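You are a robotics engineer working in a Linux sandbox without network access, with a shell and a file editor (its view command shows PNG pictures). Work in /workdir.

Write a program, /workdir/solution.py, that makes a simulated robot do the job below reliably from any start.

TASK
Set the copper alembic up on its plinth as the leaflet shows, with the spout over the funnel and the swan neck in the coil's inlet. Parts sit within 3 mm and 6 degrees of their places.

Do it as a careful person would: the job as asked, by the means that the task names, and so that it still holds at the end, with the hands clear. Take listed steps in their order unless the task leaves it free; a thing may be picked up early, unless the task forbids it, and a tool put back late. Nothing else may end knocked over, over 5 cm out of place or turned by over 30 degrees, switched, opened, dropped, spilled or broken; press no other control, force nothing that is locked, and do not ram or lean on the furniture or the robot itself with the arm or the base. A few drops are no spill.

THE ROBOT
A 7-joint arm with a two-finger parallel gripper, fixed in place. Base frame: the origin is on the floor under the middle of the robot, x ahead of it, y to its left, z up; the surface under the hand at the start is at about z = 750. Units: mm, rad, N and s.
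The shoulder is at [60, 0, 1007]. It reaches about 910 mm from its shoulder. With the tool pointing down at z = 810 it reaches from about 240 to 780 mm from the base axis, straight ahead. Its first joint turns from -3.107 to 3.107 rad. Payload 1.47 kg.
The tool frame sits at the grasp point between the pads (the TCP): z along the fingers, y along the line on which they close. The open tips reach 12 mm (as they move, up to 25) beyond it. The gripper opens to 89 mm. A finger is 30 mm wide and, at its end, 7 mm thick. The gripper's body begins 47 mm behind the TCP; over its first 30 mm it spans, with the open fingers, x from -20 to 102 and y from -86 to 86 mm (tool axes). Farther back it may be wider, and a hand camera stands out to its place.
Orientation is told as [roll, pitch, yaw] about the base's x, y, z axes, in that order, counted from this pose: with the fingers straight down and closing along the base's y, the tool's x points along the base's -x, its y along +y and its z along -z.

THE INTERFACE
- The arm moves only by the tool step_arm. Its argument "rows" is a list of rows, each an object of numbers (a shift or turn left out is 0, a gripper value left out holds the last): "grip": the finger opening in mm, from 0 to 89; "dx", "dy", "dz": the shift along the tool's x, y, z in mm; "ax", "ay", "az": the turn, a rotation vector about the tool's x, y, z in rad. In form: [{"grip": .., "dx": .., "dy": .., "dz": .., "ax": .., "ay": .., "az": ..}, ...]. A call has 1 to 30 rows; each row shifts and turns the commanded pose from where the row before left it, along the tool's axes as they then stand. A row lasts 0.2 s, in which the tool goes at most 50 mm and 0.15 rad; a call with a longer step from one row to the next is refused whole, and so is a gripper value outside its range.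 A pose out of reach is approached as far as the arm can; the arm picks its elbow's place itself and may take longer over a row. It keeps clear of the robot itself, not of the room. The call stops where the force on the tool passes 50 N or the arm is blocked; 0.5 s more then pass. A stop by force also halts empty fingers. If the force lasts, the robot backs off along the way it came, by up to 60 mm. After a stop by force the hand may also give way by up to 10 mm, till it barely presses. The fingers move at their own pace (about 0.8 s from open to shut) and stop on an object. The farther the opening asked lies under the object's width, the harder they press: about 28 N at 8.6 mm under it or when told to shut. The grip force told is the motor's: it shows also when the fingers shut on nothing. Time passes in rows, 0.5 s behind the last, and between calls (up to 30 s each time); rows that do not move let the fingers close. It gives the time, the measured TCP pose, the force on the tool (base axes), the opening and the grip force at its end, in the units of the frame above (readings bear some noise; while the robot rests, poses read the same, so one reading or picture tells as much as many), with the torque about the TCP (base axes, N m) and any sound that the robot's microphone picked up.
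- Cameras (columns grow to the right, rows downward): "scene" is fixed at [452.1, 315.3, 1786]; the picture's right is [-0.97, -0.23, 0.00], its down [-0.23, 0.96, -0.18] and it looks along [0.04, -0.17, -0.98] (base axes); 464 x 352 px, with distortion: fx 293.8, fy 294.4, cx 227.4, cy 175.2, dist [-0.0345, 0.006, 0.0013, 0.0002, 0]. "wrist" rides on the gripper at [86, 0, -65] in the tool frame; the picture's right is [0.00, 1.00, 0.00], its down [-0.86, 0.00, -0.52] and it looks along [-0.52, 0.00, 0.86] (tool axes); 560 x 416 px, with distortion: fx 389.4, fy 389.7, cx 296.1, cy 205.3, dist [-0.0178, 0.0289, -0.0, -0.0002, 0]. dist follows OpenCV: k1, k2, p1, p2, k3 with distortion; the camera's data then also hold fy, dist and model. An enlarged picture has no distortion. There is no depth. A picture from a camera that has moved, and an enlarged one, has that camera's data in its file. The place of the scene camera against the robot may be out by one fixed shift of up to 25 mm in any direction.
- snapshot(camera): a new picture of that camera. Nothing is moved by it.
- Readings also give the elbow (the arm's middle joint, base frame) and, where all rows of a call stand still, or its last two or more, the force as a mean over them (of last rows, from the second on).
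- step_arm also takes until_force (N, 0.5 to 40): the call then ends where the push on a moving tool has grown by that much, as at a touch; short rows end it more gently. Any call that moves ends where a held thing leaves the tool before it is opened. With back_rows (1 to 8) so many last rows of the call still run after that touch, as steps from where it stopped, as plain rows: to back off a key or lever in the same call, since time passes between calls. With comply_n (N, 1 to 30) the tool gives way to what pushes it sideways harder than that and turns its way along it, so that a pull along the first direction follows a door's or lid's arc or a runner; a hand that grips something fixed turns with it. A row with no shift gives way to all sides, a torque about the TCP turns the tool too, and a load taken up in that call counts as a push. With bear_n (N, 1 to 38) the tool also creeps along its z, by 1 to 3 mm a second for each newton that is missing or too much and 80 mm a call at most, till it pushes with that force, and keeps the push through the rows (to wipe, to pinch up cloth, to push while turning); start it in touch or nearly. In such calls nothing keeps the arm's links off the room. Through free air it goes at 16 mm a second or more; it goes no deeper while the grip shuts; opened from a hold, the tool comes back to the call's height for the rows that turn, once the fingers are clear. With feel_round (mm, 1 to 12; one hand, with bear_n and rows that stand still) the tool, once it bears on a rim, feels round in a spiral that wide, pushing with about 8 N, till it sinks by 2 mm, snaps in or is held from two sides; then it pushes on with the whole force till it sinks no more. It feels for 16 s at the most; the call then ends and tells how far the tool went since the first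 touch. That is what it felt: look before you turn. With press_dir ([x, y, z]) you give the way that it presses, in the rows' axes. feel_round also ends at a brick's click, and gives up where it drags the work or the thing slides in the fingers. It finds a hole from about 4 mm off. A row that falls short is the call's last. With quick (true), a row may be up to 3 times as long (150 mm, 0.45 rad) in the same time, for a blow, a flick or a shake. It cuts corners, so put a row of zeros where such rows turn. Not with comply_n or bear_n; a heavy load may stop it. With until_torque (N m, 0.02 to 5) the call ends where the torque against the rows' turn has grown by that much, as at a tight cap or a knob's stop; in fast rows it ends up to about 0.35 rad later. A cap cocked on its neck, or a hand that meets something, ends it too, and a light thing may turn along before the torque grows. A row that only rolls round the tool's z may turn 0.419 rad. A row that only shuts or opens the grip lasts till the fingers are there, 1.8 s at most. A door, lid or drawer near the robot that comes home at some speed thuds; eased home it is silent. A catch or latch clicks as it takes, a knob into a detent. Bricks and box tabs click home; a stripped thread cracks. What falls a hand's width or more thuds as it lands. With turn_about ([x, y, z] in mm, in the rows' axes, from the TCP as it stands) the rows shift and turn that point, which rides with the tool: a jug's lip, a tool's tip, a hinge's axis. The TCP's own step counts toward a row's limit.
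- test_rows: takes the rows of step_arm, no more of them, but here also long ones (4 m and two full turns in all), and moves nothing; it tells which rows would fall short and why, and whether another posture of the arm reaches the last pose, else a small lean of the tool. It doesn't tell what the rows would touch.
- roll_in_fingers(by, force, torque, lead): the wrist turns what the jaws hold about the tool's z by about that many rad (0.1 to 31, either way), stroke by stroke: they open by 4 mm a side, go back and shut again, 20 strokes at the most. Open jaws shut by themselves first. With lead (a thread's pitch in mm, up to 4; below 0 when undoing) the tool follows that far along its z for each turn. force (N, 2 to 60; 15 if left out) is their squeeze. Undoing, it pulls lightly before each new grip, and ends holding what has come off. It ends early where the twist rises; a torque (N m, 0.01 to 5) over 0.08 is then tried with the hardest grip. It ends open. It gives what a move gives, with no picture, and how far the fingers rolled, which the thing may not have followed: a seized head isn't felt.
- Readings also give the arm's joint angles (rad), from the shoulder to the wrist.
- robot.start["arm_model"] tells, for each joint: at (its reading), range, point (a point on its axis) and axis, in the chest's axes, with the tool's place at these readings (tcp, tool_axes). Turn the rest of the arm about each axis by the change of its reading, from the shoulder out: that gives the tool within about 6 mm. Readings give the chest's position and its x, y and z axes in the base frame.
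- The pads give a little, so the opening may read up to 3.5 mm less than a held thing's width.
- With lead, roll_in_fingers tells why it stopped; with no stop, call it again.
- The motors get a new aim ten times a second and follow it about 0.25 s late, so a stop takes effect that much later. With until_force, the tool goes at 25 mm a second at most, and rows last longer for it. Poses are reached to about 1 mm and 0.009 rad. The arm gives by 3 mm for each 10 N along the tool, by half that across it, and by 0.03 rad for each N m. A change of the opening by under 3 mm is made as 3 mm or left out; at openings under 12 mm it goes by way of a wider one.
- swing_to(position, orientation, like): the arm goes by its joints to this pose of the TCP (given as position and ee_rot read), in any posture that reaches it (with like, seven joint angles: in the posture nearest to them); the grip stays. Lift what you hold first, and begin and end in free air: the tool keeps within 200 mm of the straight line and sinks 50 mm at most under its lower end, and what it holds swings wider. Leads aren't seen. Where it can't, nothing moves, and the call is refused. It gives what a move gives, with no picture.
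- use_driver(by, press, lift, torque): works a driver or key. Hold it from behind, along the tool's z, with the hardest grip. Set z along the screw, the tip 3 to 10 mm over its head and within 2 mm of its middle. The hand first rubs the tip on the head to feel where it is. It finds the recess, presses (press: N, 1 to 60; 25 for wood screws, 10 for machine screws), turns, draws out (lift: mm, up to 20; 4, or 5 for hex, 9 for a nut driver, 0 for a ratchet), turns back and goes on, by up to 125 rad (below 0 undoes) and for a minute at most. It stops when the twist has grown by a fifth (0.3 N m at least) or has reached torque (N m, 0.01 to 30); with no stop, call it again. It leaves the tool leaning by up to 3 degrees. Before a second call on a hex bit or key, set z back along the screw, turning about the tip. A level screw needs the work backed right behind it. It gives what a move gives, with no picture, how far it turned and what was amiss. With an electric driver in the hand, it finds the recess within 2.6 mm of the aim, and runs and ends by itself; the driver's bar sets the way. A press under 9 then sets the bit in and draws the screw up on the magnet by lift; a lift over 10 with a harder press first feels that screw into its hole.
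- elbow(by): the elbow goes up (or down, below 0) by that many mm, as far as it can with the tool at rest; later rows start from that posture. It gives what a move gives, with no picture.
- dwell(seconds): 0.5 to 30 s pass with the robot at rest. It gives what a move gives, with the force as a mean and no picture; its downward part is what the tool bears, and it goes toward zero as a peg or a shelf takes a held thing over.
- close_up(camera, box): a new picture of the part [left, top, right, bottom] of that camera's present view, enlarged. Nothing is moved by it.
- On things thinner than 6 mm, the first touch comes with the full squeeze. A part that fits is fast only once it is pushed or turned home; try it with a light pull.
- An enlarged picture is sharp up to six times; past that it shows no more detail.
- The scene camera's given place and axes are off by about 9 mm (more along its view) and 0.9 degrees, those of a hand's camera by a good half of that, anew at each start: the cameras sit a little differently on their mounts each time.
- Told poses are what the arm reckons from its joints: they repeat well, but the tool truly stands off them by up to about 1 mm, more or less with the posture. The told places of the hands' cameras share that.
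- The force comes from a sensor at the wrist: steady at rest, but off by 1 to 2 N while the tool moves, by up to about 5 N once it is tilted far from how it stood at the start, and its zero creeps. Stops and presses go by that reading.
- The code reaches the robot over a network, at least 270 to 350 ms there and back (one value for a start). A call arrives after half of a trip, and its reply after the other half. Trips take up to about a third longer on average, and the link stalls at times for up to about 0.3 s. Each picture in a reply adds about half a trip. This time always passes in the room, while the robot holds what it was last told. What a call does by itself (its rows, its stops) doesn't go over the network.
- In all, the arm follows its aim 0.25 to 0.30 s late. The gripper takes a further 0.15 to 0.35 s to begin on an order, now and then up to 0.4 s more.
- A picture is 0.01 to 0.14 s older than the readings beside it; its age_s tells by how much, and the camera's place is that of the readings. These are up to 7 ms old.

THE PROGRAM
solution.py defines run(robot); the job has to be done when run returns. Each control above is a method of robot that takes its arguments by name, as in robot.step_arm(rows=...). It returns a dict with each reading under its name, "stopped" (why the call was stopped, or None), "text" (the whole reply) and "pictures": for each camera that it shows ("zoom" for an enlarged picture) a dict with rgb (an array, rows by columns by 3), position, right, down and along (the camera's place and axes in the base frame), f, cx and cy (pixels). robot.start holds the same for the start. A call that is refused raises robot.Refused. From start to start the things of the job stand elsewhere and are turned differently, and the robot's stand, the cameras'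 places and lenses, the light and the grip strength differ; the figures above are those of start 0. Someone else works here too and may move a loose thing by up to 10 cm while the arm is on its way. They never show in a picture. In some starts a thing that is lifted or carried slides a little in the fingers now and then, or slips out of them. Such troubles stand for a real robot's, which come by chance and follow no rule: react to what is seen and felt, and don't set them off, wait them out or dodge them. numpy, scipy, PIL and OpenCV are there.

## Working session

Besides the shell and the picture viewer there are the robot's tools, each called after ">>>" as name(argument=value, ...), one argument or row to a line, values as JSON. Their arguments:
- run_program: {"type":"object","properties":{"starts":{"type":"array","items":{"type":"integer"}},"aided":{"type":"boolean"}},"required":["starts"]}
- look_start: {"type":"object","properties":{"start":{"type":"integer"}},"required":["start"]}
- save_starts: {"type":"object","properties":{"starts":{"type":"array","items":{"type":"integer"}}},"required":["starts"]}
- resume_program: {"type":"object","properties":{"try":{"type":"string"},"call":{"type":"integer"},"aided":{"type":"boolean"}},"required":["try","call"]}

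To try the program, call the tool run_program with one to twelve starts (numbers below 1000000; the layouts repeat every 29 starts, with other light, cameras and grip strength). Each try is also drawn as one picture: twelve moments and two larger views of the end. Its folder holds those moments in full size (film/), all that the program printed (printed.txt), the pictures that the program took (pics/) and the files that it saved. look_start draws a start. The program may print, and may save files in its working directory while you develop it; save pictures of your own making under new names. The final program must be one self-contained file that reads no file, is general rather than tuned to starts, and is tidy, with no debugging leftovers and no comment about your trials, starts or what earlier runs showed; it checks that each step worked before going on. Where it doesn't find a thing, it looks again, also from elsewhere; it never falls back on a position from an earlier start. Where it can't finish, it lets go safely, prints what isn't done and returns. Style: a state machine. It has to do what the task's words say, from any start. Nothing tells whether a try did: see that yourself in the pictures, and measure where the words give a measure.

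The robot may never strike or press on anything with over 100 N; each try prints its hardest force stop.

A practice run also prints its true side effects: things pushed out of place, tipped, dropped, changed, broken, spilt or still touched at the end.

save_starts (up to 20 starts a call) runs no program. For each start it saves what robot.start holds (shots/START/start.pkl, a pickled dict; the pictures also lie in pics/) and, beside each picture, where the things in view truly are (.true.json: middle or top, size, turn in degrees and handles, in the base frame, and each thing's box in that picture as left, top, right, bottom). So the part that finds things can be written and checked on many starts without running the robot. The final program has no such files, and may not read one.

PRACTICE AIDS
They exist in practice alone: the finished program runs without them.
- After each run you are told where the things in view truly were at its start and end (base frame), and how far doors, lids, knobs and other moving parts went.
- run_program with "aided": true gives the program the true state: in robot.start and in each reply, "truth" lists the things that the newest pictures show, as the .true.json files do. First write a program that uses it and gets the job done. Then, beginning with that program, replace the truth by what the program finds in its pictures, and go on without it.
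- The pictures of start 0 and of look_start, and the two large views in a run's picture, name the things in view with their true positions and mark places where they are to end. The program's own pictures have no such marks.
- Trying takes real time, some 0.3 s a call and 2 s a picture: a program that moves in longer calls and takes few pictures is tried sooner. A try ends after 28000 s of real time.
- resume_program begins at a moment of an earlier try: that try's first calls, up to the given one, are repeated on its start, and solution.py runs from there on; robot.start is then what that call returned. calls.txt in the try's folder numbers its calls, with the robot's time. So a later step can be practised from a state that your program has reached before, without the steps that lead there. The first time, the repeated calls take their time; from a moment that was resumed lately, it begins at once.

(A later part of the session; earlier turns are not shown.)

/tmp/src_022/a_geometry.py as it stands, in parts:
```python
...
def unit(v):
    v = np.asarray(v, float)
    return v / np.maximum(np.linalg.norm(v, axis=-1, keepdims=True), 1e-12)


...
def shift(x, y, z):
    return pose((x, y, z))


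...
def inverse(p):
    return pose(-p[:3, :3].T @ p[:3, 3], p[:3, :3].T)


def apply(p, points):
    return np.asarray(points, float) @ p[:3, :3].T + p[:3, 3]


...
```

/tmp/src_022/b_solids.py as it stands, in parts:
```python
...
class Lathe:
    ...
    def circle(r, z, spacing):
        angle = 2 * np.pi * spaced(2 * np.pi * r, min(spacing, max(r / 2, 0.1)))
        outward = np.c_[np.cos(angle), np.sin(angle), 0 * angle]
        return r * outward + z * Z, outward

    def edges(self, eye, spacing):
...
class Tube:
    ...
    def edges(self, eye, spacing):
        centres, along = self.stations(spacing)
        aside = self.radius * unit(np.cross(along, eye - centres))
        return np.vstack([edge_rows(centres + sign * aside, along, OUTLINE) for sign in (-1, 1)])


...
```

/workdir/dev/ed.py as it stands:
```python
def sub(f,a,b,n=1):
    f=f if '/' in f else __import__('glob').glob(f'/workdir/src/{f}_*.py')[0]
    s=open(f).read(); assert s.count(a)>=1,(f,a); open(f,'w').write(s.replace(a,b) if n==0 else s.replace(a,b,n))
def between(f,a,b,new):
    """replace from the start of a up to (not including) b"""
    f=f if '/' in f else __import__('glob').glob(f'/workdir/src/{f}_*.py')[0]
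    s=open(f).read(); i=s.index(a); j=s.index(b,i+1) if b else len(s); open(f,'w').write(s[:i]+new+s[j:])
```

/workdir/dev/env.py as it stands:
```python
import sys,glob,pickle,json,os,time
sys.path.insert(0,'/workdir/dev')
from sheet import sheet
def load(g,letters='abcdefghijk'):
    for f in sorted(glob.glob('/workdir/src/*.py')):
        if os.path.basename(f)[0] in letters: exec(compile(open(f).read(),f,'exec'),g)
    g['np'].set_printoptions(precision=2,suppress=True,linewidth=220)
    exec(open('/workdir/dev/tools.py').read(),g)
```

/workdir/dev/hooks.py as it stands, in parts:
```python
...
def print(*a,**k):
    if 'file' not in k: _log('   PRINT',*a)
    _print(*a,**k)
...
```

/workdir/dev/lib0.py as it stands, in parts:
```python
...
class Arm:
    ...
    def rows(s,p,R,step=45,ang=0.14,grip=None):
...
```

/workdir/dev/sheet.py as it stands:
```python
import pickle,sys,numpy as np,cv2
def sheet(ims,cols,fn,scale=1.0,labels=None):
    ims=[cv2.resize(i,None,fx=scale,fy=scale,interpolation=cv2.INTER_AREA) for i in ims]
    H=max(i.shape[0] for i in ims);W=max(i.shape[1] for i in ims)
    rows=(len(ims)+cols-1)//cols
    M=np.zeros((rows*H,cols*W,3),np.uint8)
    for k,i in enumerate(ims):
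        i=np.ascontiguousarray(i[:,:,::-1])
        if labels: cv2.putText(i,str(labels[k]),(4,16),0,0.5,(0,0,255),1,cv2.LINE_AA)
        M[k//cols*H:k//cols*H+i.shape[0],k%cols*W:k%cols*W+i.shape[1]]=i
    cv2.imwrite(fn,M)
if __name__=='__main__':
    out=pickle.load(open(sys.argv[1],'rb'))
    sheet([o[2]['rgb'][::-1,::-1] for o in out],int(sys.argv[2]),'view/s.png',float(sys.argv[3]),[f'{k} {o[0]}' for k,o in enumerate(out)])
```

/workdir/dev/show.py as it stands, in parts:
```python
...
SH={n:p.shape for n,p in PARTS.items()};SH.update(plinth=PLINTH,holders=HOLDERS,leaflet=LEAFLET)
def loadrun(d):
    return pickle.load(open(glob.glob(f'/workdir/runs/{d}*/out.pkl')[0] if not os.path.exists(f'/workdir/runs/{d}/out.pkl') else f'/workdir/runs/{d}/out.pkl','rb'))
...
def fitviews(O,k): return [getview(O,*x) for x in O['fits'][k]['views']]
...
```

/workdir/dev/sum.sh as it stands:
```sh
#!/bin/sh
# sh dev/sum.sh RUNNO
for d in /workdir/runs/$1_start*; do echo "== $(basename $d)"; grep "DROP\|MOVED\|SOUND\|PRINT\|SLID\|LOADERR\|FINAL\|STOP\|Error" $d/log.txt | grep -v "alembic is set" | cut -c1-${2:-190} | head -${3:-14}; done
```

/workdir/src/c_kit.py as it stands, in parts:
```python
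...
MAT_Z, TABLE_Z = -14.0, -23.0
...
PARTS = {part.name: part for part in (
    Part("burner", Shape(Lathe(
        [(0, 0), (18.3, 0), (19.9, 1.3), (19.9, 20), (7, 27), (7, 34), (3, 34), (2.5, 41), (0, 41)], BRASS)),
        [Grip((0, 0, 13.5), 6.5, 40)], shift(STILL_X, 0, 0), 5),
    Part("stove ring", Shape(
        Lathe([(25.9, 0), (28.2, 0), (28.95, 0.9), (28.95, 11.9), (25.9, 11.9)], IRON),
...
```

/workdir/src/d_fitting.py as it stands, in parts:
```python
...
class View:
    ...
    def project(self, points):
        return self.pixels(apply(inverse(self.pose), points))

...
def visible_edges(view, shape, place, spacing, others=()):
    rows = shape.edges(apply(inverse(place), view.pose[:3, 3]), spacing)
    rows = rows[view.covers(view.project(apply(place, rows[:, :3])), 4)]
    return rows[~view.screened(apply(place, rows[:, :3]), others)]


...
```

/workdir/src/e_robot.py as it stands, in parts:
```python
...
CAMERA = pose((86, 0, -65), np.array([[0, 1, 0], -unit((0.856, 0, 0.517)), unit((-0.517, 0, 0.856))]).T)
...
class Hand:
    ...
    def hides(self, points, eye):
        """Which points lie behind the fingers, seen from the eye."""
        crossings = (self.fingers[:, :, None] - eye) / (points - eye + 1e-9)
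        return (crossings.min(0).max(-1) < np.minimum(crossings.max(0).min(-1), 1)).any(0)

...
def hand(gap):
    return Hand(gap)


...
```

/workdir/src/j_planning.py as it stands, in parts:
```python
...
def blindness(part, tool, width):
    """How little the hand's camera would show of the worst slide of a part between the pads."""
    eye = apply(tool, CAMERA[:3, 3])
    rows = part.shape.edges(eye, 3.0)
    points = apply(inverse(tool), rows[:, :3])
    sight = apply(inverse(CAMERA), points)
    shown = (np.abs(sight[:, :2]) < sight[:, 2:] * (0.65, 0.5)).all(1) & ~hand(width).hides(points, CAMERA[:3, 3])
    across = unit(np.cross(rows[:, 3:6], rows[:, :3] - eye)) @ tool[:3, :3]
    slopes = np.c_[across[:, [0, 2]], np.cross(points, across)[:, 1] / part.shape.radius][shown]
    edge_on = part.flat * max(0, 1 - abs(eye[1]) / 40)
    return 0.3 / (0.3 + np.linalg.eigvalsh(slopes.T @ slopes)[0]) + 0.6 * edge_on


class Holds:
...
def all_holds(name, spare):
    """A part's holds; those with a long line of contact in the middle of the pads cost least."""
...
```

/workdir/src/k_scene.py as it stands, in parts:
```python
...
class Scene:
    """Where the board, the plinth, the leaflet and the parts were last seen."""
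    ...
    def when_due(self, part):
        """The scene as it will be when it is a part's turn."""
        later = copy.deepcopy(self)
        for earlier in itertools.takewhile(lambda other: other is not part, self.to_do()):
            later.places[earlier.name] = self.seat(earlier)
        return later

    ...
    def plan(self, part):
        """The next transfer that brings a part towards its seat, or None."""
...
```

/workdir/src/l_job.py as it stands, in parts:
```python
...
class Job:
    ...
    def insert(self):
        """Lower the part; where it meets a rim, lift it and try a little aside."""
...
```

```bash
cd /workdir; sh dev/sum.sh 026 200 30
```

```text
== 026_start206
 780.2 #402    STOP time_s: 780.2
 780.2 #402    PRINT carry: the arm stopped: stopped in row 17: the held thing left the tool; the commanded pose is now the measured one
 780.2 #402    PRINT The thermometer is not where it was.
 917.4 #481    SLID thermometer in tool frame [-0.59  2.08 -1.7 ] down=[-0.01  0.01  1.  ] gap 27.4 truth[ 603.   89. 1052.] t9
 959.5 #503 FINAL burn 1.5 stov 0.1/0 boil 1.1 colu 0.0 siev 1.1 helm 1.4 pede 1.0 phia 1.0 funn 0.0 buck 1.1/0 coil 1.0/-1 swan 2.1/0 ther 1.8/0
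== 026_start224
 838.3 #439 FINAL burn 0.5 stov 1.0/0 boil 1.5 colu 1.4 siev 1.5 helm 1.7 pede 1.0 phia 1.0 funn 0.0 buck 0.1/0 coil 1.0/-1 swan 1.8/0 ther 2.0/0
== 026_start225
 408.2 #220    MOVED phial [ 659. -332.  785.] y104.0 t0 -> [ 580. -306.  785.] y119.0 t0 (last seen 403) tcp[ 659.2 -330.9  840.1]
 408.2 #220    PRINT grasp: things have changed round the phial
 501.3 #269    SLID funnel in tool frame [ 0.85 -0.05 -3.34] down=[0.19 0.   0.98] gap 29.5 truth[ 654. -208.  870.] t1
 501.3 #269    LOADERR funnel e(tool)[-1.99 -0.55  2.5 ] tilt mine 0.3 true 1
 504.2 #271    LOADERR funnel e(tool)[-2.15 -0.23  2.2 ] tilt mine 0.2 true 1
 514.1 #277    SLID funnel in tool frame [-0.41 -0.38 -3.19] down=[ 0.19 -0.    0.98] gap 29.2 truth[ 654. -210.  831.] t4
 514.1 #277    LOADERR funnel e(tool)[-2.91  0.07  4.24] tilt mine 0.3 true 4
 606.8 #324    LOADERR coil e(tool)[-2.22 -0.08  0.09] tilt mine 1.7 true 0
 610.7 #326    LOADERR coil e(tool)[-2.48 -0.37 -0.22] tilt mine 0.2 true 2
 619.1 #332    LOADERR coil e(tool)[-2.47  0.13  0.14] tilt mine 0.7 true 2
 621.3 #334    LOADERR coil e(tool)[-2.22 -0.41  0.71] tilt mine 0.8 true 2
 626.8 #337    LOADERR coil e(tool)[-2.88  0.21  0.73] tilt mine 0.1 true 2
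 628.9 #339    LOADERR coil e(tool)[-2.6  -0.36  0.61] tilt mine 0.2 true 2
 652.6 #350    LOADERR coil e(tool)[-3.35  0.31  0.16] tilt mine 0.7 true 1
 691.4 #372    LOADERR swan neck e(tool)[-2.53 -0.38 -3.23] tilt mine 9.1 true 11
 696.1 #374    LOADERR swan neck e(tool)[-2.53  0.63 -2.83] tilt mine 0.5 true 2
 699.2 #376    LOADERR swan neck e(tool)[-2.15  0.11 -3.07] tilt mine 0.2 true 2
 707.0 #382    LOADERR swan neck e(tool)[-1.85 -0.14 -2.69] tilt mine 0.6 true 2
 709.2 #384    LOADERR swan neck e(tool)[-2.23 -0.12 -2.99] tilt mine 0.6 true 2
 714.1 #387    LOADERR swan neck e(tool)[-2.22 -0.38 -2.55] tilt mine 1.0 true 3
 716.3 #389    LOADERR swan neck e(tool)[-2.53 -0.15 -2.95] tilt mine 1.2 true 3
 724.3 #395    LOADERR swan neck e(tool)[-2.14 -0.59 -3.12] tilt mine 1.1 true 3
 726.4 #397    LOADERR swan neck e(tool)[-1.96 -0.5  -2.98] tilt mine 1.1 true 3
 732.3 #401    LOADERR swan neck e(tool)[-2.9  -0.16 -3.33] tilt mine 0.6 true 2
 734.4 #403    LOADERR swan neck e(tool)[-2.67 -0.66 -2.76] tilt mine 0.3 true 3
 747.1 #411    LOADERR swan neck e(tool)[-2.45  0.27 -2.74] tilt mine 1.2 true 0
 792.6 #434    LOADERR thermometer e(tool)[ 0.67 -1.83 -0.69] tilt mine 0.2 true 11
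 795.4 #436    LOADERR thermometer e(tool)[ 0.86 -1.65  0.59] tilt mine 0.4 true 11
 802.6 #442    LOADERR thermometer e(tool)[ 1.01 -1.78  0.38] tilt mine 0.4 true 11
 804.7 #444    LOADERR thermometer e(tool)[ 0.92 -1.98 -0.01] tilt mine 0.4 true 11
== 026_start227
 325.5 #158    SLID sieve in tool frame [ 3.27 -0.39  2.54] down=[ 0.51 -0.01  0.86] gap 11.5 truth[703. 140. 916.] t0
 325.5 #158    LOADERR sieve e(tool)[-3.21  0.74 -3.52] tilt mine 0.2 true 0
 621.3 #310    SLID coil in tool frame [-0.19 -0.35  3.31] down=[ 0.19 -0.    0.98] gap 14.8 truth[704.   1. 975.] t2
 621.3 #310    LOADERR coil e(tool)[ 0.16  0.51 -2.17] tilt mine 2.5 true 2
 699.2 #347    SLID swan neck in tool frame [-1.86  0.05 -1.49] down=[ 0.1  -0.25  0.96] gap 7.9 truth[ 703.   70. 1006.] t4
 853.8 #422 FINAL burn 1.1 stov 1.4/0 boil 1.1 colu 0.0 siev 1.1 helm 1.4 pede 0.1 phia 1.0 funn 1.0 buck 0.1/0 coil 1.0/1 swan 1.8/0 ther 1.8/0
== 026_start232
 136.8 #62    MOVED stove ring [495. 378. 785.] y-161.0 t0 -> [555. 407. 785.] y-162.0 t0 (last seen 131) tcp[494.6 378.2 860.4]
 136.8 #62    PRINT grasp: things have changed round the stove ring
 379.7 #195    STOP time_s: 379.7
 379.7 #195    PRINT grasp: the arm stopped: stopped in row 5: the held thing left the tool; the commanded pose is now the measured one
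 379.7 #195    PRINT The helmet is not where it was.
 390.3 #201    MOVED helmet [750. 319. 789.] y158.0 t0 -> [751. 316. 789.] y157.0 t0 (last seen 370) tcp[654.  245.2 990.1]
 713.3 #371    SLID coil in tool frame [ 0.32 -0.41  2.28] down=[0.34 0.   0.94] gap 15.0 truth[654.  50. 899.] t1
 713.3 #371    LOADERR coil e(tool)[ 1.    0.49 -2.86] tilt mine 0.4 true 1
 922.4 #481 FINAL burn 1.1 stov 2.0/0 boil 2.1 colu 1.4 siev 2.3 helm 1.7 pede 1.0 phia 1.4 funn 0.0 buck 1.1/0 coil 0.0/0 swan 1.8/0 ther 1.8/0
== 026_start235
 826.1 #438 FINAL burn 1.5 stov 1.0/0 boil 0.5 colu 1.0 siev 1.5 helm 1.4 pede 1.0 phia 1.4 funn 1.0 buck 2.3/0 coil 1.0/1 swan 1.8/0 ther 1.8/1
```

```bash
cd /workdir; grep -n "GRASP thermo" runs/026_start225/log.txt; awk '$1>755 && $1<812' runs/026_start225/log.txt | cut -c1-190 | head -70
```

```text
501: 770.9 #424 GRASP thermometer
1003:1146.3 #729 GRASP thermometer
1045:1188.6 #755 GRASP thermometer
1089:1235.8 #783 GRASP thermometer
 761.7 #419    fit252 group 12 v[134, 135] sup 0.34 n 5924 d[ 0.03 -0.14  0.88] r-0.18 sd[0.07 0.05 0.13]
 761.7 #419    fit253 <genexpr>       swan neck   v[134, 135] sup 0.56 n  760 d[-0.63 -0.45 -0.58] r[-0.51 -0.02 -0.26]
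 761.7 #419    fit254 check_others    thermometer v[134] sup 0.68 n  192 d[ 0.41  0.85 -0.05] r[-0.35  0.15 -0.47]
 761.7 #419    seen truth[656. -78. 965.] y-90.0 t0 err[-0.59  1.84 -0.24] myyaw-90 mytilt1
 761.7 #419 INSPECT thermometer
 770.9 #424    fit255 <genexpr>       thermometer v[136, 137] sup 0.63 n  350 d[-0.18  0.11 -0.33] r[-0.7  -0.38 -0.34]
 770.9 #424    fit256 faced           thermometer v[136, 137] sup 0.60 n  350 d[-0.01 -0.   -0.02] r[-0.05 -0.04 -0.03]
 770.9 #424    fit257 faced           thermometer v[136, 137] sup 0.48 n  512 d[-0.02 -0.05  0.2 ] r[ 1.37  0.16 -0.04]
 770.9 #424    ticks v136 0.1 cos -0.91
 770.9 #424    ticks v136 0.1 cos 0.90
 770.9 #424    plan cost 10.2 w28 lean 30>60 src[ 432.81 -184.74  764.86] tilt 90 dst[ 608.85 -399.22  761.74] tcp[ 0.   26.95 33.86]
 770.9 #424    seen truth[ 452. -173.  765.] y124.0 t90 err[-0.44  0.67 -0.2 ] myyaw124 mytilt90
 770.9 #424 GRASP thermometer
 776.4 #427    fit258 grasp           thermometer v[138] sup 0.53 n  170 d[ 0.39  0.16 -0.01] r[-0.02  0.15 -0.02]
 778.3 #428    feel touched=False left[-0.48 -0.6  -0.62] df[ 0.  -0.2 -0.1] 
 780.8 #429    feel touched=False left[-0.55 -0.87 -0.92] df[0.1 0.2 0.2] 
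 782.4 #430    grip 0 gap 28.1 force 19.8 f[ 0.  -0.1  0.9] dz 0.2 q[-0.2   0.42 -0.02  2.03 -0.41  1.1  -0.53]
 784.7 #432    fit259 look_at_load    thermometer v[139] sup 0.71 n  124 d[-0.26  0.58 -0.41] r[-0.06 -0.2   0.76]
 784.7 #432    fit260 <genexpr>       thermometer v[139] sup 0.70 n  124 d[ 0.09  0.09 -0.1 ] r[0.06 0.06 0.19]
 784.7 #432    fit261 <genexpr>       thermometer v[139] sup 0.70 n  123 d[ 0.09  0.1  -0.09] r[0.05 0.07 0.12]
 784.7 #432    fit262 <genexpr>       thermometer v[139] sup 0.69 n  122 d[ 0.09  0.11 -0.14] r[ 0.02 -0.1   0.03]
 784.7 #432    fit263 <genexpr>       thermometer v[139] sup 0.68 n  121 d[ 0.08  0.12 -0.12] r[ 0.   -0.01  0.1 ]
 784.7 #432 CARRY thermometer
 792.6 #433 INSERT thermometer
 792.6 #434    fit264 look_at_load    thermometer v[140] sup 0.67 n  123 d[-0.19  0.07 -0.35] r[ 0.28 -0.15  0.02]
 792.6 #434    fit265 <genexpr>       thermometer v[140] sup 0.64 n  123 d[ 0.04  0.07 -0.09] r[-0.18 -0.1  -0.44]
 792.6 #434    fit266 <genexpr>       thermometer v[140] sup 0.65 n  122 d[ 0.06  0.04 -0.09] r[ 0.06 -0.01 -0.07]
 792.6 #434    fit267 <genexpr>       thermometer v[140] sup 0.65 n  121 d[ 0.07  0.03 -0.08] r[ 0.19  0.04 -0.06]
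 792.6 #434    fit268 <genexpr>       thermometer v[140] sup 0.66 n  121 d[ 0.06  0.02 -0.11] r[ 0.2  -0.1   0.08]
 792.6 #434    LOADERR thermometer e(tool)[ 0.67 -1.83 -0.69] tilt mine 0.2 true 11
 792.6 #434    fit269 group 1 v[140] sup 0.76 n  360 d[ 0.   -0.41  0.73] r0.02 sd[0.16 0.14 0.28]
 795.4 #436    fit270 look_at_load    thermometer v[141] sup 0.64 n  122 d[ 0.01  0.02 -0.08] r[ 0.19 -0.18  0.05]
 795.4 #436    fit271 <genexpr>       thermometer v[141] sup 0.61 n  123 d[ 0.04  0.   -0.01] r[0.04 0.02 0.09]
 795.4 #436    fit272 <genexpr>       thermometer v[141] sup 0.60 n  122 d[ 0.03  0.03 -0.03] r[-0.17 -0.03 -0.25]
 795.4 #436    fit273 <genexpr>       thermometer v[141] sup 0.61 n  121 d[ 0.03  0.   -0.03] r[ 0.15 -0.03  0.1 ]
 795.4 #436    fit274 <genexpr>       thermometer v[141] sup 0.60 n  121 d[ 0.03  0.01 -0.03] r[ 0.04 -0.02 -0.02]
 795.4 #436    LOADERR thermometer e(tool)[ 0.86 -1.65  0.59] tilt mine 0.4 true 11
 795.4 #436    fit275 group 1 v[140, 141] sup 0.75 n  670 d[ 0.08 -0.4   0.85] r0.03 sd[0.12 0.11 0.2 ]
 802.6 #441    feel touched=True left[-0.26  0.31  6.8 ] df[ 0.2 -0.1  0.8] 
 802.6 #442    fit276 look_at_load    thermometer v[142] sup 0.62 n  122 d[ 0.03 -0.   -0.04] r[ 0.21 -0.06  0.11]
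 802.6 #442    LOADERR thermometer e(tool)[ 1.01 -1.78  0.38] tilt mine 0.4 true 11
 804.7 #444    fit277 look_at_load    thermometer v[143] sup 0.63 n  122 d[ 0.01  0.   -0.04] r[ 0.09 -0.07 -0.02]
 804.7 #444    fit278 <genexpr>       thermometer v[143] sup 0.60 n  123 d[ 0.03 -0.01  0.01] r[-0.01  0.08  0.06]
 804.7 #444    fit279 <genexpr>       thermometer v[143] sup 0.61 n  122 d[0.03 0.01 0.  ] r[-0.13  0.07 -0.13]
 804.7 #444    fit280 <genexpr>       thermometer v[143] sup 0.61 n  121 d[ 0.02  0.01 -0.01] r[-0.06  0.01 -0.14]
 804.7 #444    fit281 <genexpr>       thermometer v[143] sup 0.60 n  122 d[ 0.03  0.   -0.01] r[0.06 0.05 0.03]
 804.7 #444    LOADERR thermometer e(tool)[ 0.92 -1.98 -0.01] tilt mine 0.4 true 11
 804.7 #444    fit282 group 1 v[140, 143] sup 0.76 n  670 d[-0.05 -0.43  0.71] r0.04 sd[0.12 0.11 0.2 ]
 808.7 #446    feel touched=True left[ 0.15 -0.16  7.18] df[ 0.1 -0.2  0.8] 
 808.7 #447    fit283 look_at_load    thermometer v[144] sup 0.61 n  122 d[ 0.02 -0.01 -0.04] r[ 0.1  -0.08  0.14]
 808.7 #447    LOADERR thermometer e(tool)[ 0.27 -1.8  -0.77] tilt mine 0.3 true 12
 810.8 #449    fit284 look_at_load    thermometer v[145] sup 0.64 n  122 d[0.03 0.   0.  ] r[0.04 0.06 0.06]
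 810.8 #449    fit285 <genexpr>       thermometer v[145] sup 0.62 n  123 d[0.02 0.02 0.  ] r[-0.25  0.09 -0.12]
 810.8 #449    fit286 <genexpr>       thermometer v[145] sup 0.62 n  122 d[ 0.01  0.02 -0.01] r[-0.16  0.04 -0.17]
 810.8 #449    fit287 <genexpr>       thermometer v[145] sup 0.62 n  121 d[ 0.02 -0.02 -0.01] r[0.28 0.06 0.26]
 810.8 #449    fit288 <genexpr>       thermometer v[145] sup 0.62 n  122 d[ 0.02 -0.   -0.01] r[0.09 0.07 0.07]
 810.8 #449    LOADERR thermometer e(tool)[ 0.77 -2.51 -0.19] tilt mine 0.3 true 12
 810.8 #449    fit289 group 1 v[140, 145] sup 0.77 n  673 d[ 0.03 -0.41  0.84] r0.03 sd[0.12 0.11 0.2 ]
```

```bash
cd /workdir; cat dev/show.py; awk '$1>812' runs/026_start225/log.txt | grep -v "fit[0-9]\|LOADERR\|feel" | cut -c1-190 | head -60
```

```text
"""python dev/show.py RUNDIR cols scale item...   item: fN (fit N on its last view), fN:k, vN (plain view)"""
import sys; sys.path.insert(0,'/workdir/dev')
from env import *; load(globals(),'abcdefghi')
SH={n:p.shape for n,p in PARTS.items()};SH.update(plinth=PLINTH,holders=HOLDERS,leaflet=LEAFLET)
def loadrun(d):
    return pickle.load(open(glob.glob(f'/workdir/runs/{d}*/out.pkl')[0] if not os.path.exists(f'/workdir/runs/{d}/out.pkl') else f'/workdir/runs/{d}/out.pkl','rb'))
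def getview(O,n,p=None,screens=()):
    j,f,c,told=O['views'][n]
    v=mkview(cv2.imdecode(j,1),f,c,told,O['mount'])
    if p is not None: v.pose=p;v.screens=[(SH[s] if isinstance(s,str) else hand(round(s)),q) for s,q in screens]
    return v
def fitviews(O,k): return [getview(O,*x) for x in O['fits'][k]['views']]
def overlay(v,shape,place,others=(),im=None,col=(0,255,0)):
    im=np.ascontiguousarray(v.rgb.copy() if im is None else im)
    rows=visible_edges(v,shape,place,1.5,others)
    for u,w in zip(v.project(apply(place,rows[:,:3])),rows[:,6]):
        cv2.circle(im,(int(round(u[0]*8)),int(round(u[1]*8))),7,col if w>.6 else (0,160,255),-1,cv2.LINE_AA,3)
    return im
if __name__=='__main__':
    O=loadrun(sys.argv[1]);ims=[];lab=[]
    for it in sys.argv[4:]:
        if it[0]=='v': ims.append(getview(O,int(it[1:])).rgb)
        else:
            k,_,j=it[1:].partition(':');F=O['fits'][int(k)];v=fitviews(O,int(k))[int(j or -1)]
            im=None
            for n,pl in (zip(F['name'],F['place']) if isinstance(F['name'],list) else [(F['name'],F['place'])]):
                im=overlay(v,SH[n],pl,[(SH[s],p) for s,p in F['others'] if s in SH and s!=n],im)
            ims.append(im)
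        lab.append(it)
    sheet(ims,int(sys.argv[2]),'view/a.png',float(sys.argv[3]),lab)
 904.9 #529    !! Setback('the thermometer does not go home')
 904.9 #529    PRINT insert: the thermometer does not go home
 904.9 #529 RECOVER thermometer
 904.9 #530 CARRY thermometer
 907.4 #531 INSERT thermometer
1012.6 #620    !! Setback('the thermometer does not go home')
1012.6 #620    PRINT insert: the thermometer does not go home
1012.6 #620 RECOVER thermometer
1012.6 #621 CARRY thermometer
1015.1 #622 INSERT thermometer
1117.3 #709    !! Setback('the thermometer does not go home')
1117.3 #709    PRINT insert: the thermometer does not go home
1117.3 #709 RECOVER thermometer
1117.3 #710 CARRY thermometer
1122.1 #711 INSERT thermometer
1132.1 #720 RELEASE thermometer
1134.0 #721    grip 40.0 gap 40.3 force 0.3 f[ 1.2  3.  -1.7] dz -0.1 q[-0.93  0.75  0.33  1.77  0.6   1.39 -2.5 ]
1136.5 #722 CHECK thermometer
1136.5 #723    placed off[  89.29 -150.21 -230.86] misfit[174.78 230.63  90.85] truth[493. -91. 765.] y-117.0 t90 err[10.71 -8.05 17.46] myyaw180 mytilt0
1136.5 #723 INSPECT thermometer
1146.3 #729    found [228, 229] [('thermometer', 0.65, array([492.18, -90.02, 764.36]), 'truth[493. -91. 765.] y-117.0 t90 err[-0.27  0.69  0.05] myyaw-118 mytilt91')]
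1146.3 #729    ticks v228 0.1 cos -0.91
1146.3 #729    ticks v228 0.1 cos 0.91
1146.3 #729    plan cost 16.3 w28 lean 1>1 src[ 512.63 -100.83  765.57] tilt 91 dst[496.75 -77.91 765.99] tcp[-0.   24.77 31.  ]
1146.3 #729    seen truth[493. -91. 765.] y-117.0 t90 err[-0.24  0.66  0.03] myyaw-118 mytilt91
1146.3 #729 GRASP thermometer
1158.7 #735    grip 0 gap 28.1 force 19.3 f[0.3 0.2 0.3] dz 0.1 q[-0.22  0.19  0.02  2.4  -0.02  0.54  0.3 ]
1160.5 #737 CARRY thermometer
1166.0 #738 INSERT thermometer
1176.1 #747 RELEASE thermometer
1178.0 #748    grip 40.0 gap 40.0 force 0.0 f[0.2 0.2 0. ] dz 0.0 q[-0.46  0.27  0.21  2.28 -0.04  0.61 -2.07]
1180.4 #749 CHECK thermometer
1180.4 #750    placed off[  67.49 -157.04 -226.33] misfit[174.76 248.56 130.52] truth[504. -99. 765.] y16.0 t90 err[-0.46  0.27 -0.46] myyaw18 mytilt90
1180.4 #750 INSPECT thermometer
1183.2 #751    swing 2.8s move 1.07 dq[-0.2  -0.    0.2   0.    0.03 -0.   -0.03] e[0.01 0.08 0.22] None
1188.6 #755    ticks v237 0.2 cos -0.90
1188.6 #755    ticks v237 0.2 cos 0.90
1188.6 #755    plan cost 10.2 w28 lean 30>60 src[496.17 -77.05 765.11] tilt 90 dst[ 608.85 -399.22  761.74] tcp[-0.   26.95 33.86]
1188.6 #755    seen truth[504. -99. 765.] y16.0 t90 err[-0.72  0.63 -0.02] myyaw18 mytilt90
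1188.6 #755 GRASP thermometer
1199.0 #761    grip 0 gap 28.1 force 19.5 f[ 1.   1.3 -0.4] dz 0.3 q[-0.43  0.48  0.02  1.94  0.43  1.12  0.57]
1200.8 #763 CARRY thermometer
1207.9 #764 INSERT thermometer
1218.4 #771 RELEASE thermometer
1220.3 #772    grip 40.0 gap 39.6 force 0.1 f[ 1.2  3.1 -2.1] dz -0.1 q[-1.09  1.07  0.23  1.16  0.88  1.24 -2.13]
1222.7 #773 CHECK thermometer
1222.7 #774    placed off[ 390.44  -47.02 -228.05] misfit[393.08 228.02 140.46] truth[ 609. -400.  784.] y130.0 t0 err[0.12 0.64 1.07] myyaw130 mytilt0
1222.7 #774 INSPECT thermometer
1235.8 #783    ticks v246 0.2 cos -0.81
1235.8 #783    ticks v246 0.2 cos 0.81
1235.8 #783    plan cost 4.1 w28 lean 1>0 src[ 608.41 -398.96  761.73] tilt 1 dst[653.48  -8.77 990.61] tcp[-0.   -0.   49.77]
1235.8 #783    seen truth[ 609. -400.  784.] y130.0 t0 err[-0.11  1.44  0.2 ] myyaw130 mytilt1
1235.8 #783 GRASP thermometer
1245.9 #789    grip 0 gap 28.1 force 20.2 f[ 0.5 -0.1  0.2] dz -0.5 q[-0.62  0.91  0.01  1.13 -0.03  1.1   1.83]
1247.8 #791 CARRY thermometer
1257.2 #792 INSERT thermometer
1257.2 #793    SLID thermometer in tool frame [-1.04  1.88 -0.27] down=[-0.02  0.01  1.  ] gap 28.1 truth[ 653.  -10. 1052.] t0
1269.5 #800 RELEASE thermometer
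1271.4 #801    grip 40.0 gap 39.6 force 0.0 f[ 0.1  0.2 -0.1] dz 0.0 q[-0.32  0.43  0.42  1.3  -0.18  1.43  0.08]
1273.8 #802 CHECK thermometer
```

```bash
cd /workdir; cat > /tmp/v.py <<'EOF'
import sys; sys.path.insert(0,'/workdir/dev')
from show import *
O=loadrun('026_start225')
ims=[]
for k in (259,264,270,276):
    v=fitviews(O,k)[0];F=O['fits'][k]
    c=v.project(apply(F['place'],SH['thermometer'].middle)).astype(int)
    sl=(slice(max(0,c[1]-70),c[1]+70),slice(c[0]-80,c[0]+80))
    ims.append(cv2.resize(v.rgb[sl],None,fx=3,fy=3,interpolation=cv2.INTER_CUBIC))
    big=ims[-1].copy()
    for u in v.project(apply(F['place'],visible_edges(v,SH['thermometer'],F['place'],1.0)[:,:3])):
        cv2.circle(big,(int((u[0]-sl[1].start+.5)*3),int((u[1]-sl[0].start+.5)*3)),1,(0,255,0),-1)
    ims.append(big)
print(F['place'])
sheet(ims,4,'view/a.png',1,list('abcdefgh'))
EOF
python /tmp/v.py
```

```text
[[  0.01  -0.49   0.87 -16.19]
 [ -1.     0.01   0.01  -0.25]
 [ -0.01  -0.87  -0.49  38.27]
 [  0.     0.     0.     1.  ]]
```

View /workdir/view/a.png

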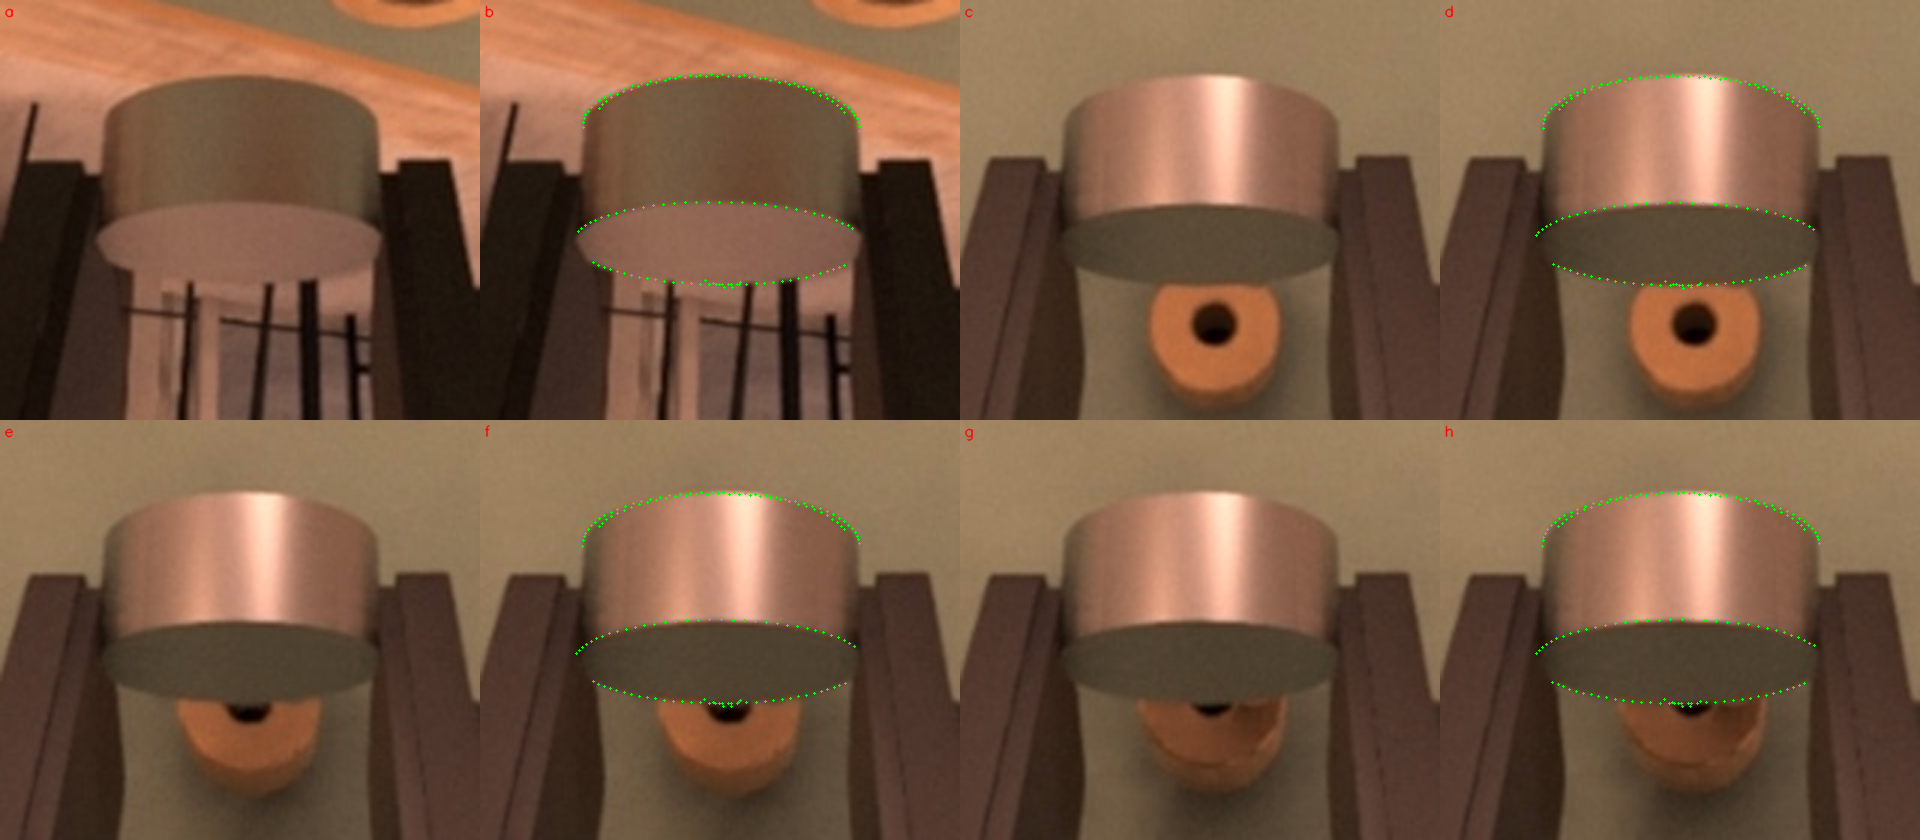

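```bash
cd /workdir; cat > /tmp/e3.py <<'EOF'
import sys; sys.path.insert(0,'/workdir/dev')
from ed import *
sub('j','''    slopes = np.c_[across[:, [0, 2]], np.cross(points, across)[:, 1] / part.shape.radius][shown]
''','''    slopes = np.c_[across[:, [0, 2]], np.cross(points, across)[:, 1] / part.shape.radius]
    if any(part.play):
        rolls = np.cross(unit(part.grips[0].line), rows[:, :3] - part.grips[0].middle) @ tool[:3, :3]
        slopes = np.c_[slopes, (rolls * across).sum(1) / part.shape.radius]
''')
sub('j','np.linalg.eigvalsh(slopes.T @ slopes)[0]','np.linalg.eigvalsh(slopes[shown].T @ slopes[shown])[0]')
EOF
python /tmp/e3.py; cat dev/t_plan.py; cat > /tmp/tb.py <<'EOF'
import sys; sys.path.insert(0,'/workdir/dev')
from env import *; load(globals(),'abcdefghijk')
p=PARTS['thermometer'];H=all_holds('thermometer',False)
seen={}
for k in range(len(H.tools)):
    t=H.tools[k]
    if H.widths[k]!=28 or H.kinds[k] in seen: continue
    if t[2,2]>0.2: continue
    seen[H.kinds[k]]=1
    print(t[:3,2].round(2),t[:3,0].round(2),t[:3,3].round(1),round(H.costs[k],2),round(blindness(p,t,28),2))
EOF
python /tmp/tb.py | sort | head -50
```

```text
import sys; sys.path.insert(0,'/workdir/dev')
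from env import *; load(globals(),'abcdefghijk')
L=pickle.load(open('dev/layouts.pkl','rb'))
def lean(t): return int(round(np.degrees(angle_between(t[:3,2],-Z))))
for k in [int(a) for a in sys.argv[1:]] or L:
    board,places=L[k];line=[];t0=time.time()
    S=Scene(board,board);S.places=dict(places);S.leaflet=board@shift(150,200,TABLE_Z)
    worry={}
    for part in S.to_do():
        t=S.when_due(part).plan(part)
        c=np.inf if t is None else t.cost
        if c>EASY_COST: worry[part.name]=c
    line.append(f"[{time.time()-t0:.0f}s "+str({n[:4]:round(float(c),1) for n,c in worry.items()})+']')
    for it in range(25):
        if not S.to_do(): break
        t=None
        for n,c in list(worry.items()):
            if PARTS[n] is S.to_do()[0]: del worry[n];continue
            e=S.plan_ahead(PARTS[n])
            if e: del worry[n]
            if e and e.cost<c-.7: t=e;part=PARTS[n];line.append('EARLY');break
        if t is None: part=S.to_do()[0];t=S.plan(part)
        n=part.name
        if t is None: line.append(f"{n[:4]} NONE");S.places[n]=S.seat(part);continue
        S.places[n]=t.goal.final.places[0]@inverse(t.goal.places[0])@t.target
        if t.cost>4.4 or not S.seated(part) or n=='thermometer': line.append(f"{n[:4]} {t.cost:.1f} w{t.width:.0f} {lean(t.source@t.hold)}>{lean(t.target@t.hold)}"+('' if S.seated(part) else ' holder' if t.goal.sink else ' mat'))
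    print(k,round(board[0,3]),f"{time.time()-t0:.0f}s",'|'.join(line),flush=True)
[ 0.    0.17 -0.98] [ 0.   -0.98 -0.17] [-0.  -2.7 46.5] 0.42 0.42
[ 0.    0.17 -0.98] [0.   0.98 0.17] [ 0.  -2.7 46.5] 0.42 0.6
[ 0.    0.34 -0.94] [ 0.   -0.94 -0.34] [-0.  -5.4 45.8] 0.44 0.39
[ 0.    0.34 -0.94] [0.   0.94 0.34] [ 0.  -5.4 45.8] 0.44 0.63
[ 0.    0.5  -0.87] [ 0.   -0.87 -0.5 ] [-0.  -7.9 44.7] 0.47 0.32
[ 0.    0.5  -0.87] [0.   0.87 0.5 ] [ 0.  -7.9 44.7] 0.47 0.73
[ 0.    0.64 -0.77] [ 0.   -0.77 -0.64] [ -0.  -10.1  43.1] 0.51 0.53
[ 0.    0.64 -0.77] [0.   0.77 0.64] [  0.  -10.1  43.1] 0.51 1.39
[ 0.    0.77 -0.64] [ 0.   -0.64 -0.77] [ -0.  -12.1  41.1] 0.56 0.41
[ 0.    0.77 -0.64] [0.   0.64 0.77] [  0.  -12.1  41.1] 0.56 1.5
[ 0.    0.87 -0.5 ] [ 0.   -0.5  -0.87] [ -0.  -13.7  38.9] 0.62 0.21
[ 0.    0.87 -0.5 ] [0.   0.5  0.87] [  0.  -13.7  38.9] 0.62 1.2
[ 0.    0.94 -0.34] [ 0.   -0.34 -0.94] [ -0.  -14.8  36.4] 0.68 0.2
[ 0.    0.94 -0.34] [0.   0.34 0.94] [  0.  -14.8  36.4] 0.68 0.48
[ 0.    0.98 -0.17] [ 0.   -0.17 -0.98] [ -0.  -15.5  33.7] 0.75 0.28
[ 0.    0.98 -0.17] [0.   0.17 0.98] [  0.  -15.5  33.7] 0.75 0.42
[ 0.   -0.17 -0.98] [ 0.    0.98 -0.17] [ 0.   2.7 46.5] 0.42 0.55
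[ 0.   -0.17 -0.98] [-0.   -0.98  0.17] [-0.   2.7 46.5] 0.42 0.49
[ 0.   -0.34 -0.94] [ 0.    0.94 -0.34] [ 0.   5.4 45.8] 0.44 0.49
[ 0.   -0.34 -0.94] [-0.   -0.94  0.34] [-0.   5.4 45.8] 0.44 0.53
[ 0.   -0.5  -0.87] [ 0.    0.87 -0.5 ] [ 0.   7.9 44.7] 0.47 0.4
[ 0.   -0.5  -0.87] [-0.   -0.87  0.5 ] [-0.   7.9 44.7] 0.47 1.02
[ 0.   -0.64 -0.77] [ 0.    0.77 -0.64] [ 0.  10.1 43.1] 0.51 0.67
[ 0.   -0.64 -0.77] [-0.   -0.77  0.64] [-0.  10.1 43.1] 0.51 1.39
[ 0.   -0.77 -0.64] [ 0.    0.64 -0.77] [ 0.  12.1 41.1] 0.56 0.57
[ 0.   -0.77 -0.64] [-0.   -0.64  0.77] [-0.  12.1 41.1] 0.56 1.5
[ 0.   -0.87 -0.5 ] [ 0.    0.5  -0.87] [ 0.  13.7 38.9] 0.62 0.32
[ 0.   -0.87 -0.5 ] [-0.   -0.5   0.87] [-0.  13.7 38.9] 0.62 1.17
[ 0.   -0.94 -0.34] [ 0.    0.34 -0.94] [ 0.  14.8 36.4] 0.68 0.28
[ 0.   -0.94 -0.34] [-0.   -0.34  0.94] [-0.  14.8 36.4] 0.68 0.59
[ 0.   -0.98  0.17] [ 0.   -0.17 -0.98] [ 0.  15.5 28.3] 0.89 0.49
[ 0.   -0.98 -0.17] [ 0.    0.17 -0.98] [ 0.  15.5 33.7] 0.75 0.38
[ 0.   -0.98 -0.17] [-0.   -0.17  0.98] [-0.  15.5 33.7] 0.75 0.54
[ 0.  0. -1.] [ 0. -1. -0.] [-0.  -0.  46.8] 0.42 0.45
[ 0.  1. -0.] [0. 0. 1.] [  0.  -15.8  31. ] 0.82 0.37
[ 0. -0. -1.] [ 0.  1. -0.] [ 0.   0.  46.8] 0.42 0.56
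[ 0. -1.  0.] [ 0.  0. -1.] [ 0.  15.8 31. ] 0.82 0.44
[ 0. -1.  0.] [-0.  0.  1.] [ 0.  15.8 31. ] 0.82 0.47
[-0.    0.98  0.17] [ 0.    0.17 -0.98] [  0.  -15.5  28.3] 0.89 0.4
[-0.   -0.98  0.17] [-0.    0.17  0.98] [ 0.  15.5 28.3] 0.89 0.43
[-0.  1.  0.] [ 0.  0. -1.] [  0.  -15.8  31. ] 0.82 0.34
[0.   0.98 0.17] [ 0.   -0.17  0.98] [  0.  -15.5  28.3] 0.89 0.32
```

```bash
cd /workdir; (timeout 575 python dev/t_plan.py 0 1 2 3 4 5 6 7 8 9 10 11 12 13 14 > /tmp/p1.txt 2>&1 &) ; timeout 570 python dev/t_plan.py 15 16 17 18 19 20 21 22 23 24 25 26 27 28 > /tmp/p2.txt 2>&1; sleep 5; cat /tmp/p1.txt /tmp/p2.txt | sed 's/\[.*\]//; s/|burn[^|]*//; s/|siev[^|]*//' | cut -c1-220
```

```text
0 653 20s |ther 10.7 w28 19>70 holder|ther 4.2 w28 10>10
1 554 21s |ther 4.8 w28 20>20
2 752 19s |EARLY|helm 8.3 w57 30>30 mat|ther 20.7 w28 2>2 mat|ther 14.9 w28 20>70 holder|ther 8.8 w28 0>0 holder|ther 4.3 w28 20>20
3 604 15s |ther 10.8 w28 32>60 holder|ther 4.1 w28 0>0
4 703 15s |helm 4.7 w57 25>40|swan 4.5 w8 32>33|ther 10.9 w28 20>70 holder|ther 4.4 w28 10>10
5 553 19s |ther 10.3 w28 30>60 holder|ther 4.1 w28 10>10
6 605 21s |helm 9.2 w57 13>17 mat|helm 4.5 w57 29>80|ther 10.6 w28 29>60 holder|ther 4.1 w28 0>0
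7 703 14s |helm 5.0 w57 35>50|ther 10.8 w28 29>60 holder|ther 4.3 w28 10>10
8 604 18s |ther 17.4 w28 40>40 mat|ther 10.2 w28 30>60 holder|ther 4.1 w28 0>0
9 603 26s |ther 10.7 w28 30>60 holder|ther 4.1 w28 0>0
10 603 18s |ther 10.3 w28 20>70 holder|ther 4.1 w28 0>0
11 553 14s |ther 11.8 w28 10>80 holder|ther 4.1 w28 10>10
12 603 25s |funn 5.1 w32 2>70|ther 16.3 w28 2>2 mat|ther 10.1 w28 30>60 holder|ther 4.1 w28 0>0
13 553 19s |EARLY|ther 10.9 w28 50>40 holder|ther 4.1 w28 10>10
15 704 23s |helm 6.2 w18 70>70|ther 10.2 w28 29>60 holder|ther 4.3 w28 10>10
16 653 16s |ther 10.8 w28 30>60 holder|ther 4.1 w28 0>0
17 603 18s |ther 16.4 w28 0>0 mat|ther 10.2 w28 30>60 holder|ther 4.1 w28 0>0
18 604 20s |funn 5.4 w32 32>40|ther 10.3 w28 32>60 holder|ther 4.1 w28 0>0
19 603 13s |ther 4.4 w28 30>30
20 554 25s |ther 10.7 w28 30>60 holder|ther 4.1 w28 10>10
21 653 12s |ther 10.4 w28 30>60 holder|ther 4.2 w28 10>10
22 654 28s |ther 10.2 w28 30>60 holder|ther 4.1 w28 0>0
23 462 18s |ther 10.6 w28 30>60 holder|ther 4.1 w28 0>0
24 703 14s |ther 10.6 w28 30>60 holder|ther 4.3 w28 10>10
25 653 16s |funn 6.1 w32 4>70|ther 16.1 w28 3>3 mat|ther 10.1 w28 30>60 holder|ther 4.1 w28 0>0
26 603 19s |colu 8.8 w49 30>30 mat|ther 11.2 w28 32>70 holder|ther 4.1 w28 0>0
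27 391 21s |ther 16.5 w28 1>1 mat|ther 10.2 w28 30>60 holder|ther 4.1 w28 10>10
28 654 18s |ther 16.3 w28 0>0 mat|ther 10.1 w28 30>60 holder|ther 4.2 w28 0>0
```

```bash
cd /workdir; cat > /tmp/tb2.py <<'EOF'
import sys; sys.path.insert(0,'/workdir/dev')
from env import *; load(globals(),'abcdefghijk')
L=pickle.load(open('dev/layouts.pkl','rb'));p=PARTS['thermometer']
for k in (21,0,3,5,9,16,22,23,24):
    board,places=L[k]
    S=Scene(board,board);S.places=dict(places);S.leaflet=board@shift(150,200,TABLE_Z);S=S.when_due(p)
    t=S.plan(p);h=t.hold
    eye=apply(h,CAMERA[:3,3]);rows=p.shape.edges(eye,1.0);st=rows[rows[:,2]<13]
    pts=apply(inverse(h),st[:,:3]);vis=~hand(28).hides(pts,CAMERA[:3,3])
    print(k,round(t.cost,1),h[:3,2].round(2),h[:3,0].round(2),h[:3,3].round(1),round(blindness(p,h,28),2),'stem pts',vis.sum())
EOF
python /tmp/tb2.py
```

```text
21 10.4 [ 0.   -0.87 -0.5 ] [-0.   -0.5   0.87] [-0.  27.  33.9] 0.5 stem pts 6
0 10.7 [ 0.   -0.94 -0.34] [-0.   -0.34  0.94] [ 0.  27.  29.1] 0.44 stem pts 14
3 10.8 [ 0.   -0.87 -0.5 ] [-0.   -0.5   0.87] [ 0.  27.  33.9] 0.5 stem pts 6
5 10.3 [ 0.   -0.87 -0.5 ] [-0.   -0.5   0.87] [-0.  27.  33.9] 0.5 stem pts 6
9 10.7 [ 0.   -0.87 -0.5 ] [-0.   -0.5   0.87] [-0.  27.  33.9] 0.5 stem pts 6
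16 10.8 [ 0.   -0.87 -0.5 ] [-0.   -0.5   0.87] [-0.  27.  33.9] 0.5 stem pts 6
22 10.2 [ 0.   -0.87 -0.5 ] [-0.   -0.5   0.87] [-0.  27.  33.9] 0.5 stem pts 6
23 10.6 [ 0.   -0.87 -0.5 ] [-0.   -0.5   0.87] [-0.  27.  33.9] 0.5 stem pts 6
24 10.6 [ 0.   -0.87 -0.5 ] [-0.   -0.5   0.87] [ 0.  27.  33.9] 0.5 stem pts 6
```

```bash
cd /workdir; python - <<'EOF'
import sys; sys.path.insert(0,'/workdir/dev')
from ed import *
sub('j',"(rolls * across).sum(1) / part.shape.radius]","(rolls * across).sum(1) / (4 * part.shape.radius)]")
EOF
python /tmp/tb2.py
```

```text
21 10.4 [ 0.   -0.94 -0.34] [-0.   -0.34  0.94] [-0.  27.  29.1] 0.44 stem pts 14
0 10.7 [ 0.   -0.94 -0.34] [-0.   -0.34  0.94] [ 0.  27.  29.1] 0.44 stem pts 14
3 10.8 [ 0.   -0.94 -0.34] [-0.   -0.34  0.94] [ 0.  27.  29.1] 0.44 stem pts 14
5 10.4 [ 0.   -0.94 -0.34] [-0.   -0.34  0.94] [ 0.  27.  29.1] 0.44 stem pts 14
9 10.8 [ 0.   -0.87 -0.5 ] [-0.   -0.5   0.87] [-0.  27.  33.9] 0.64 stem pts 6
16 10.9 [ 0.   -0.87 -0.5 ] [-0.   -0.5   0.87] [-0.  27.  33.9] 0.64 stem pts 6
22 10.2 [ 0.   -0.94 -0.34] [-0.   -0.34  0.94] [ 0.  27.  29.1] 0.44 stem pts 14
23 10.7 [ 0.   -0.94 -0.34] [-0.   -0.34  0.94] [-0.  27.  29.1] 0.44 stem pts 14
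24 10.7 [ 0.   -0.87 -0.5 ] [-0.   -0.5   0.87] [ 0.  27.  33.9] 0.64 stem pts 6
```

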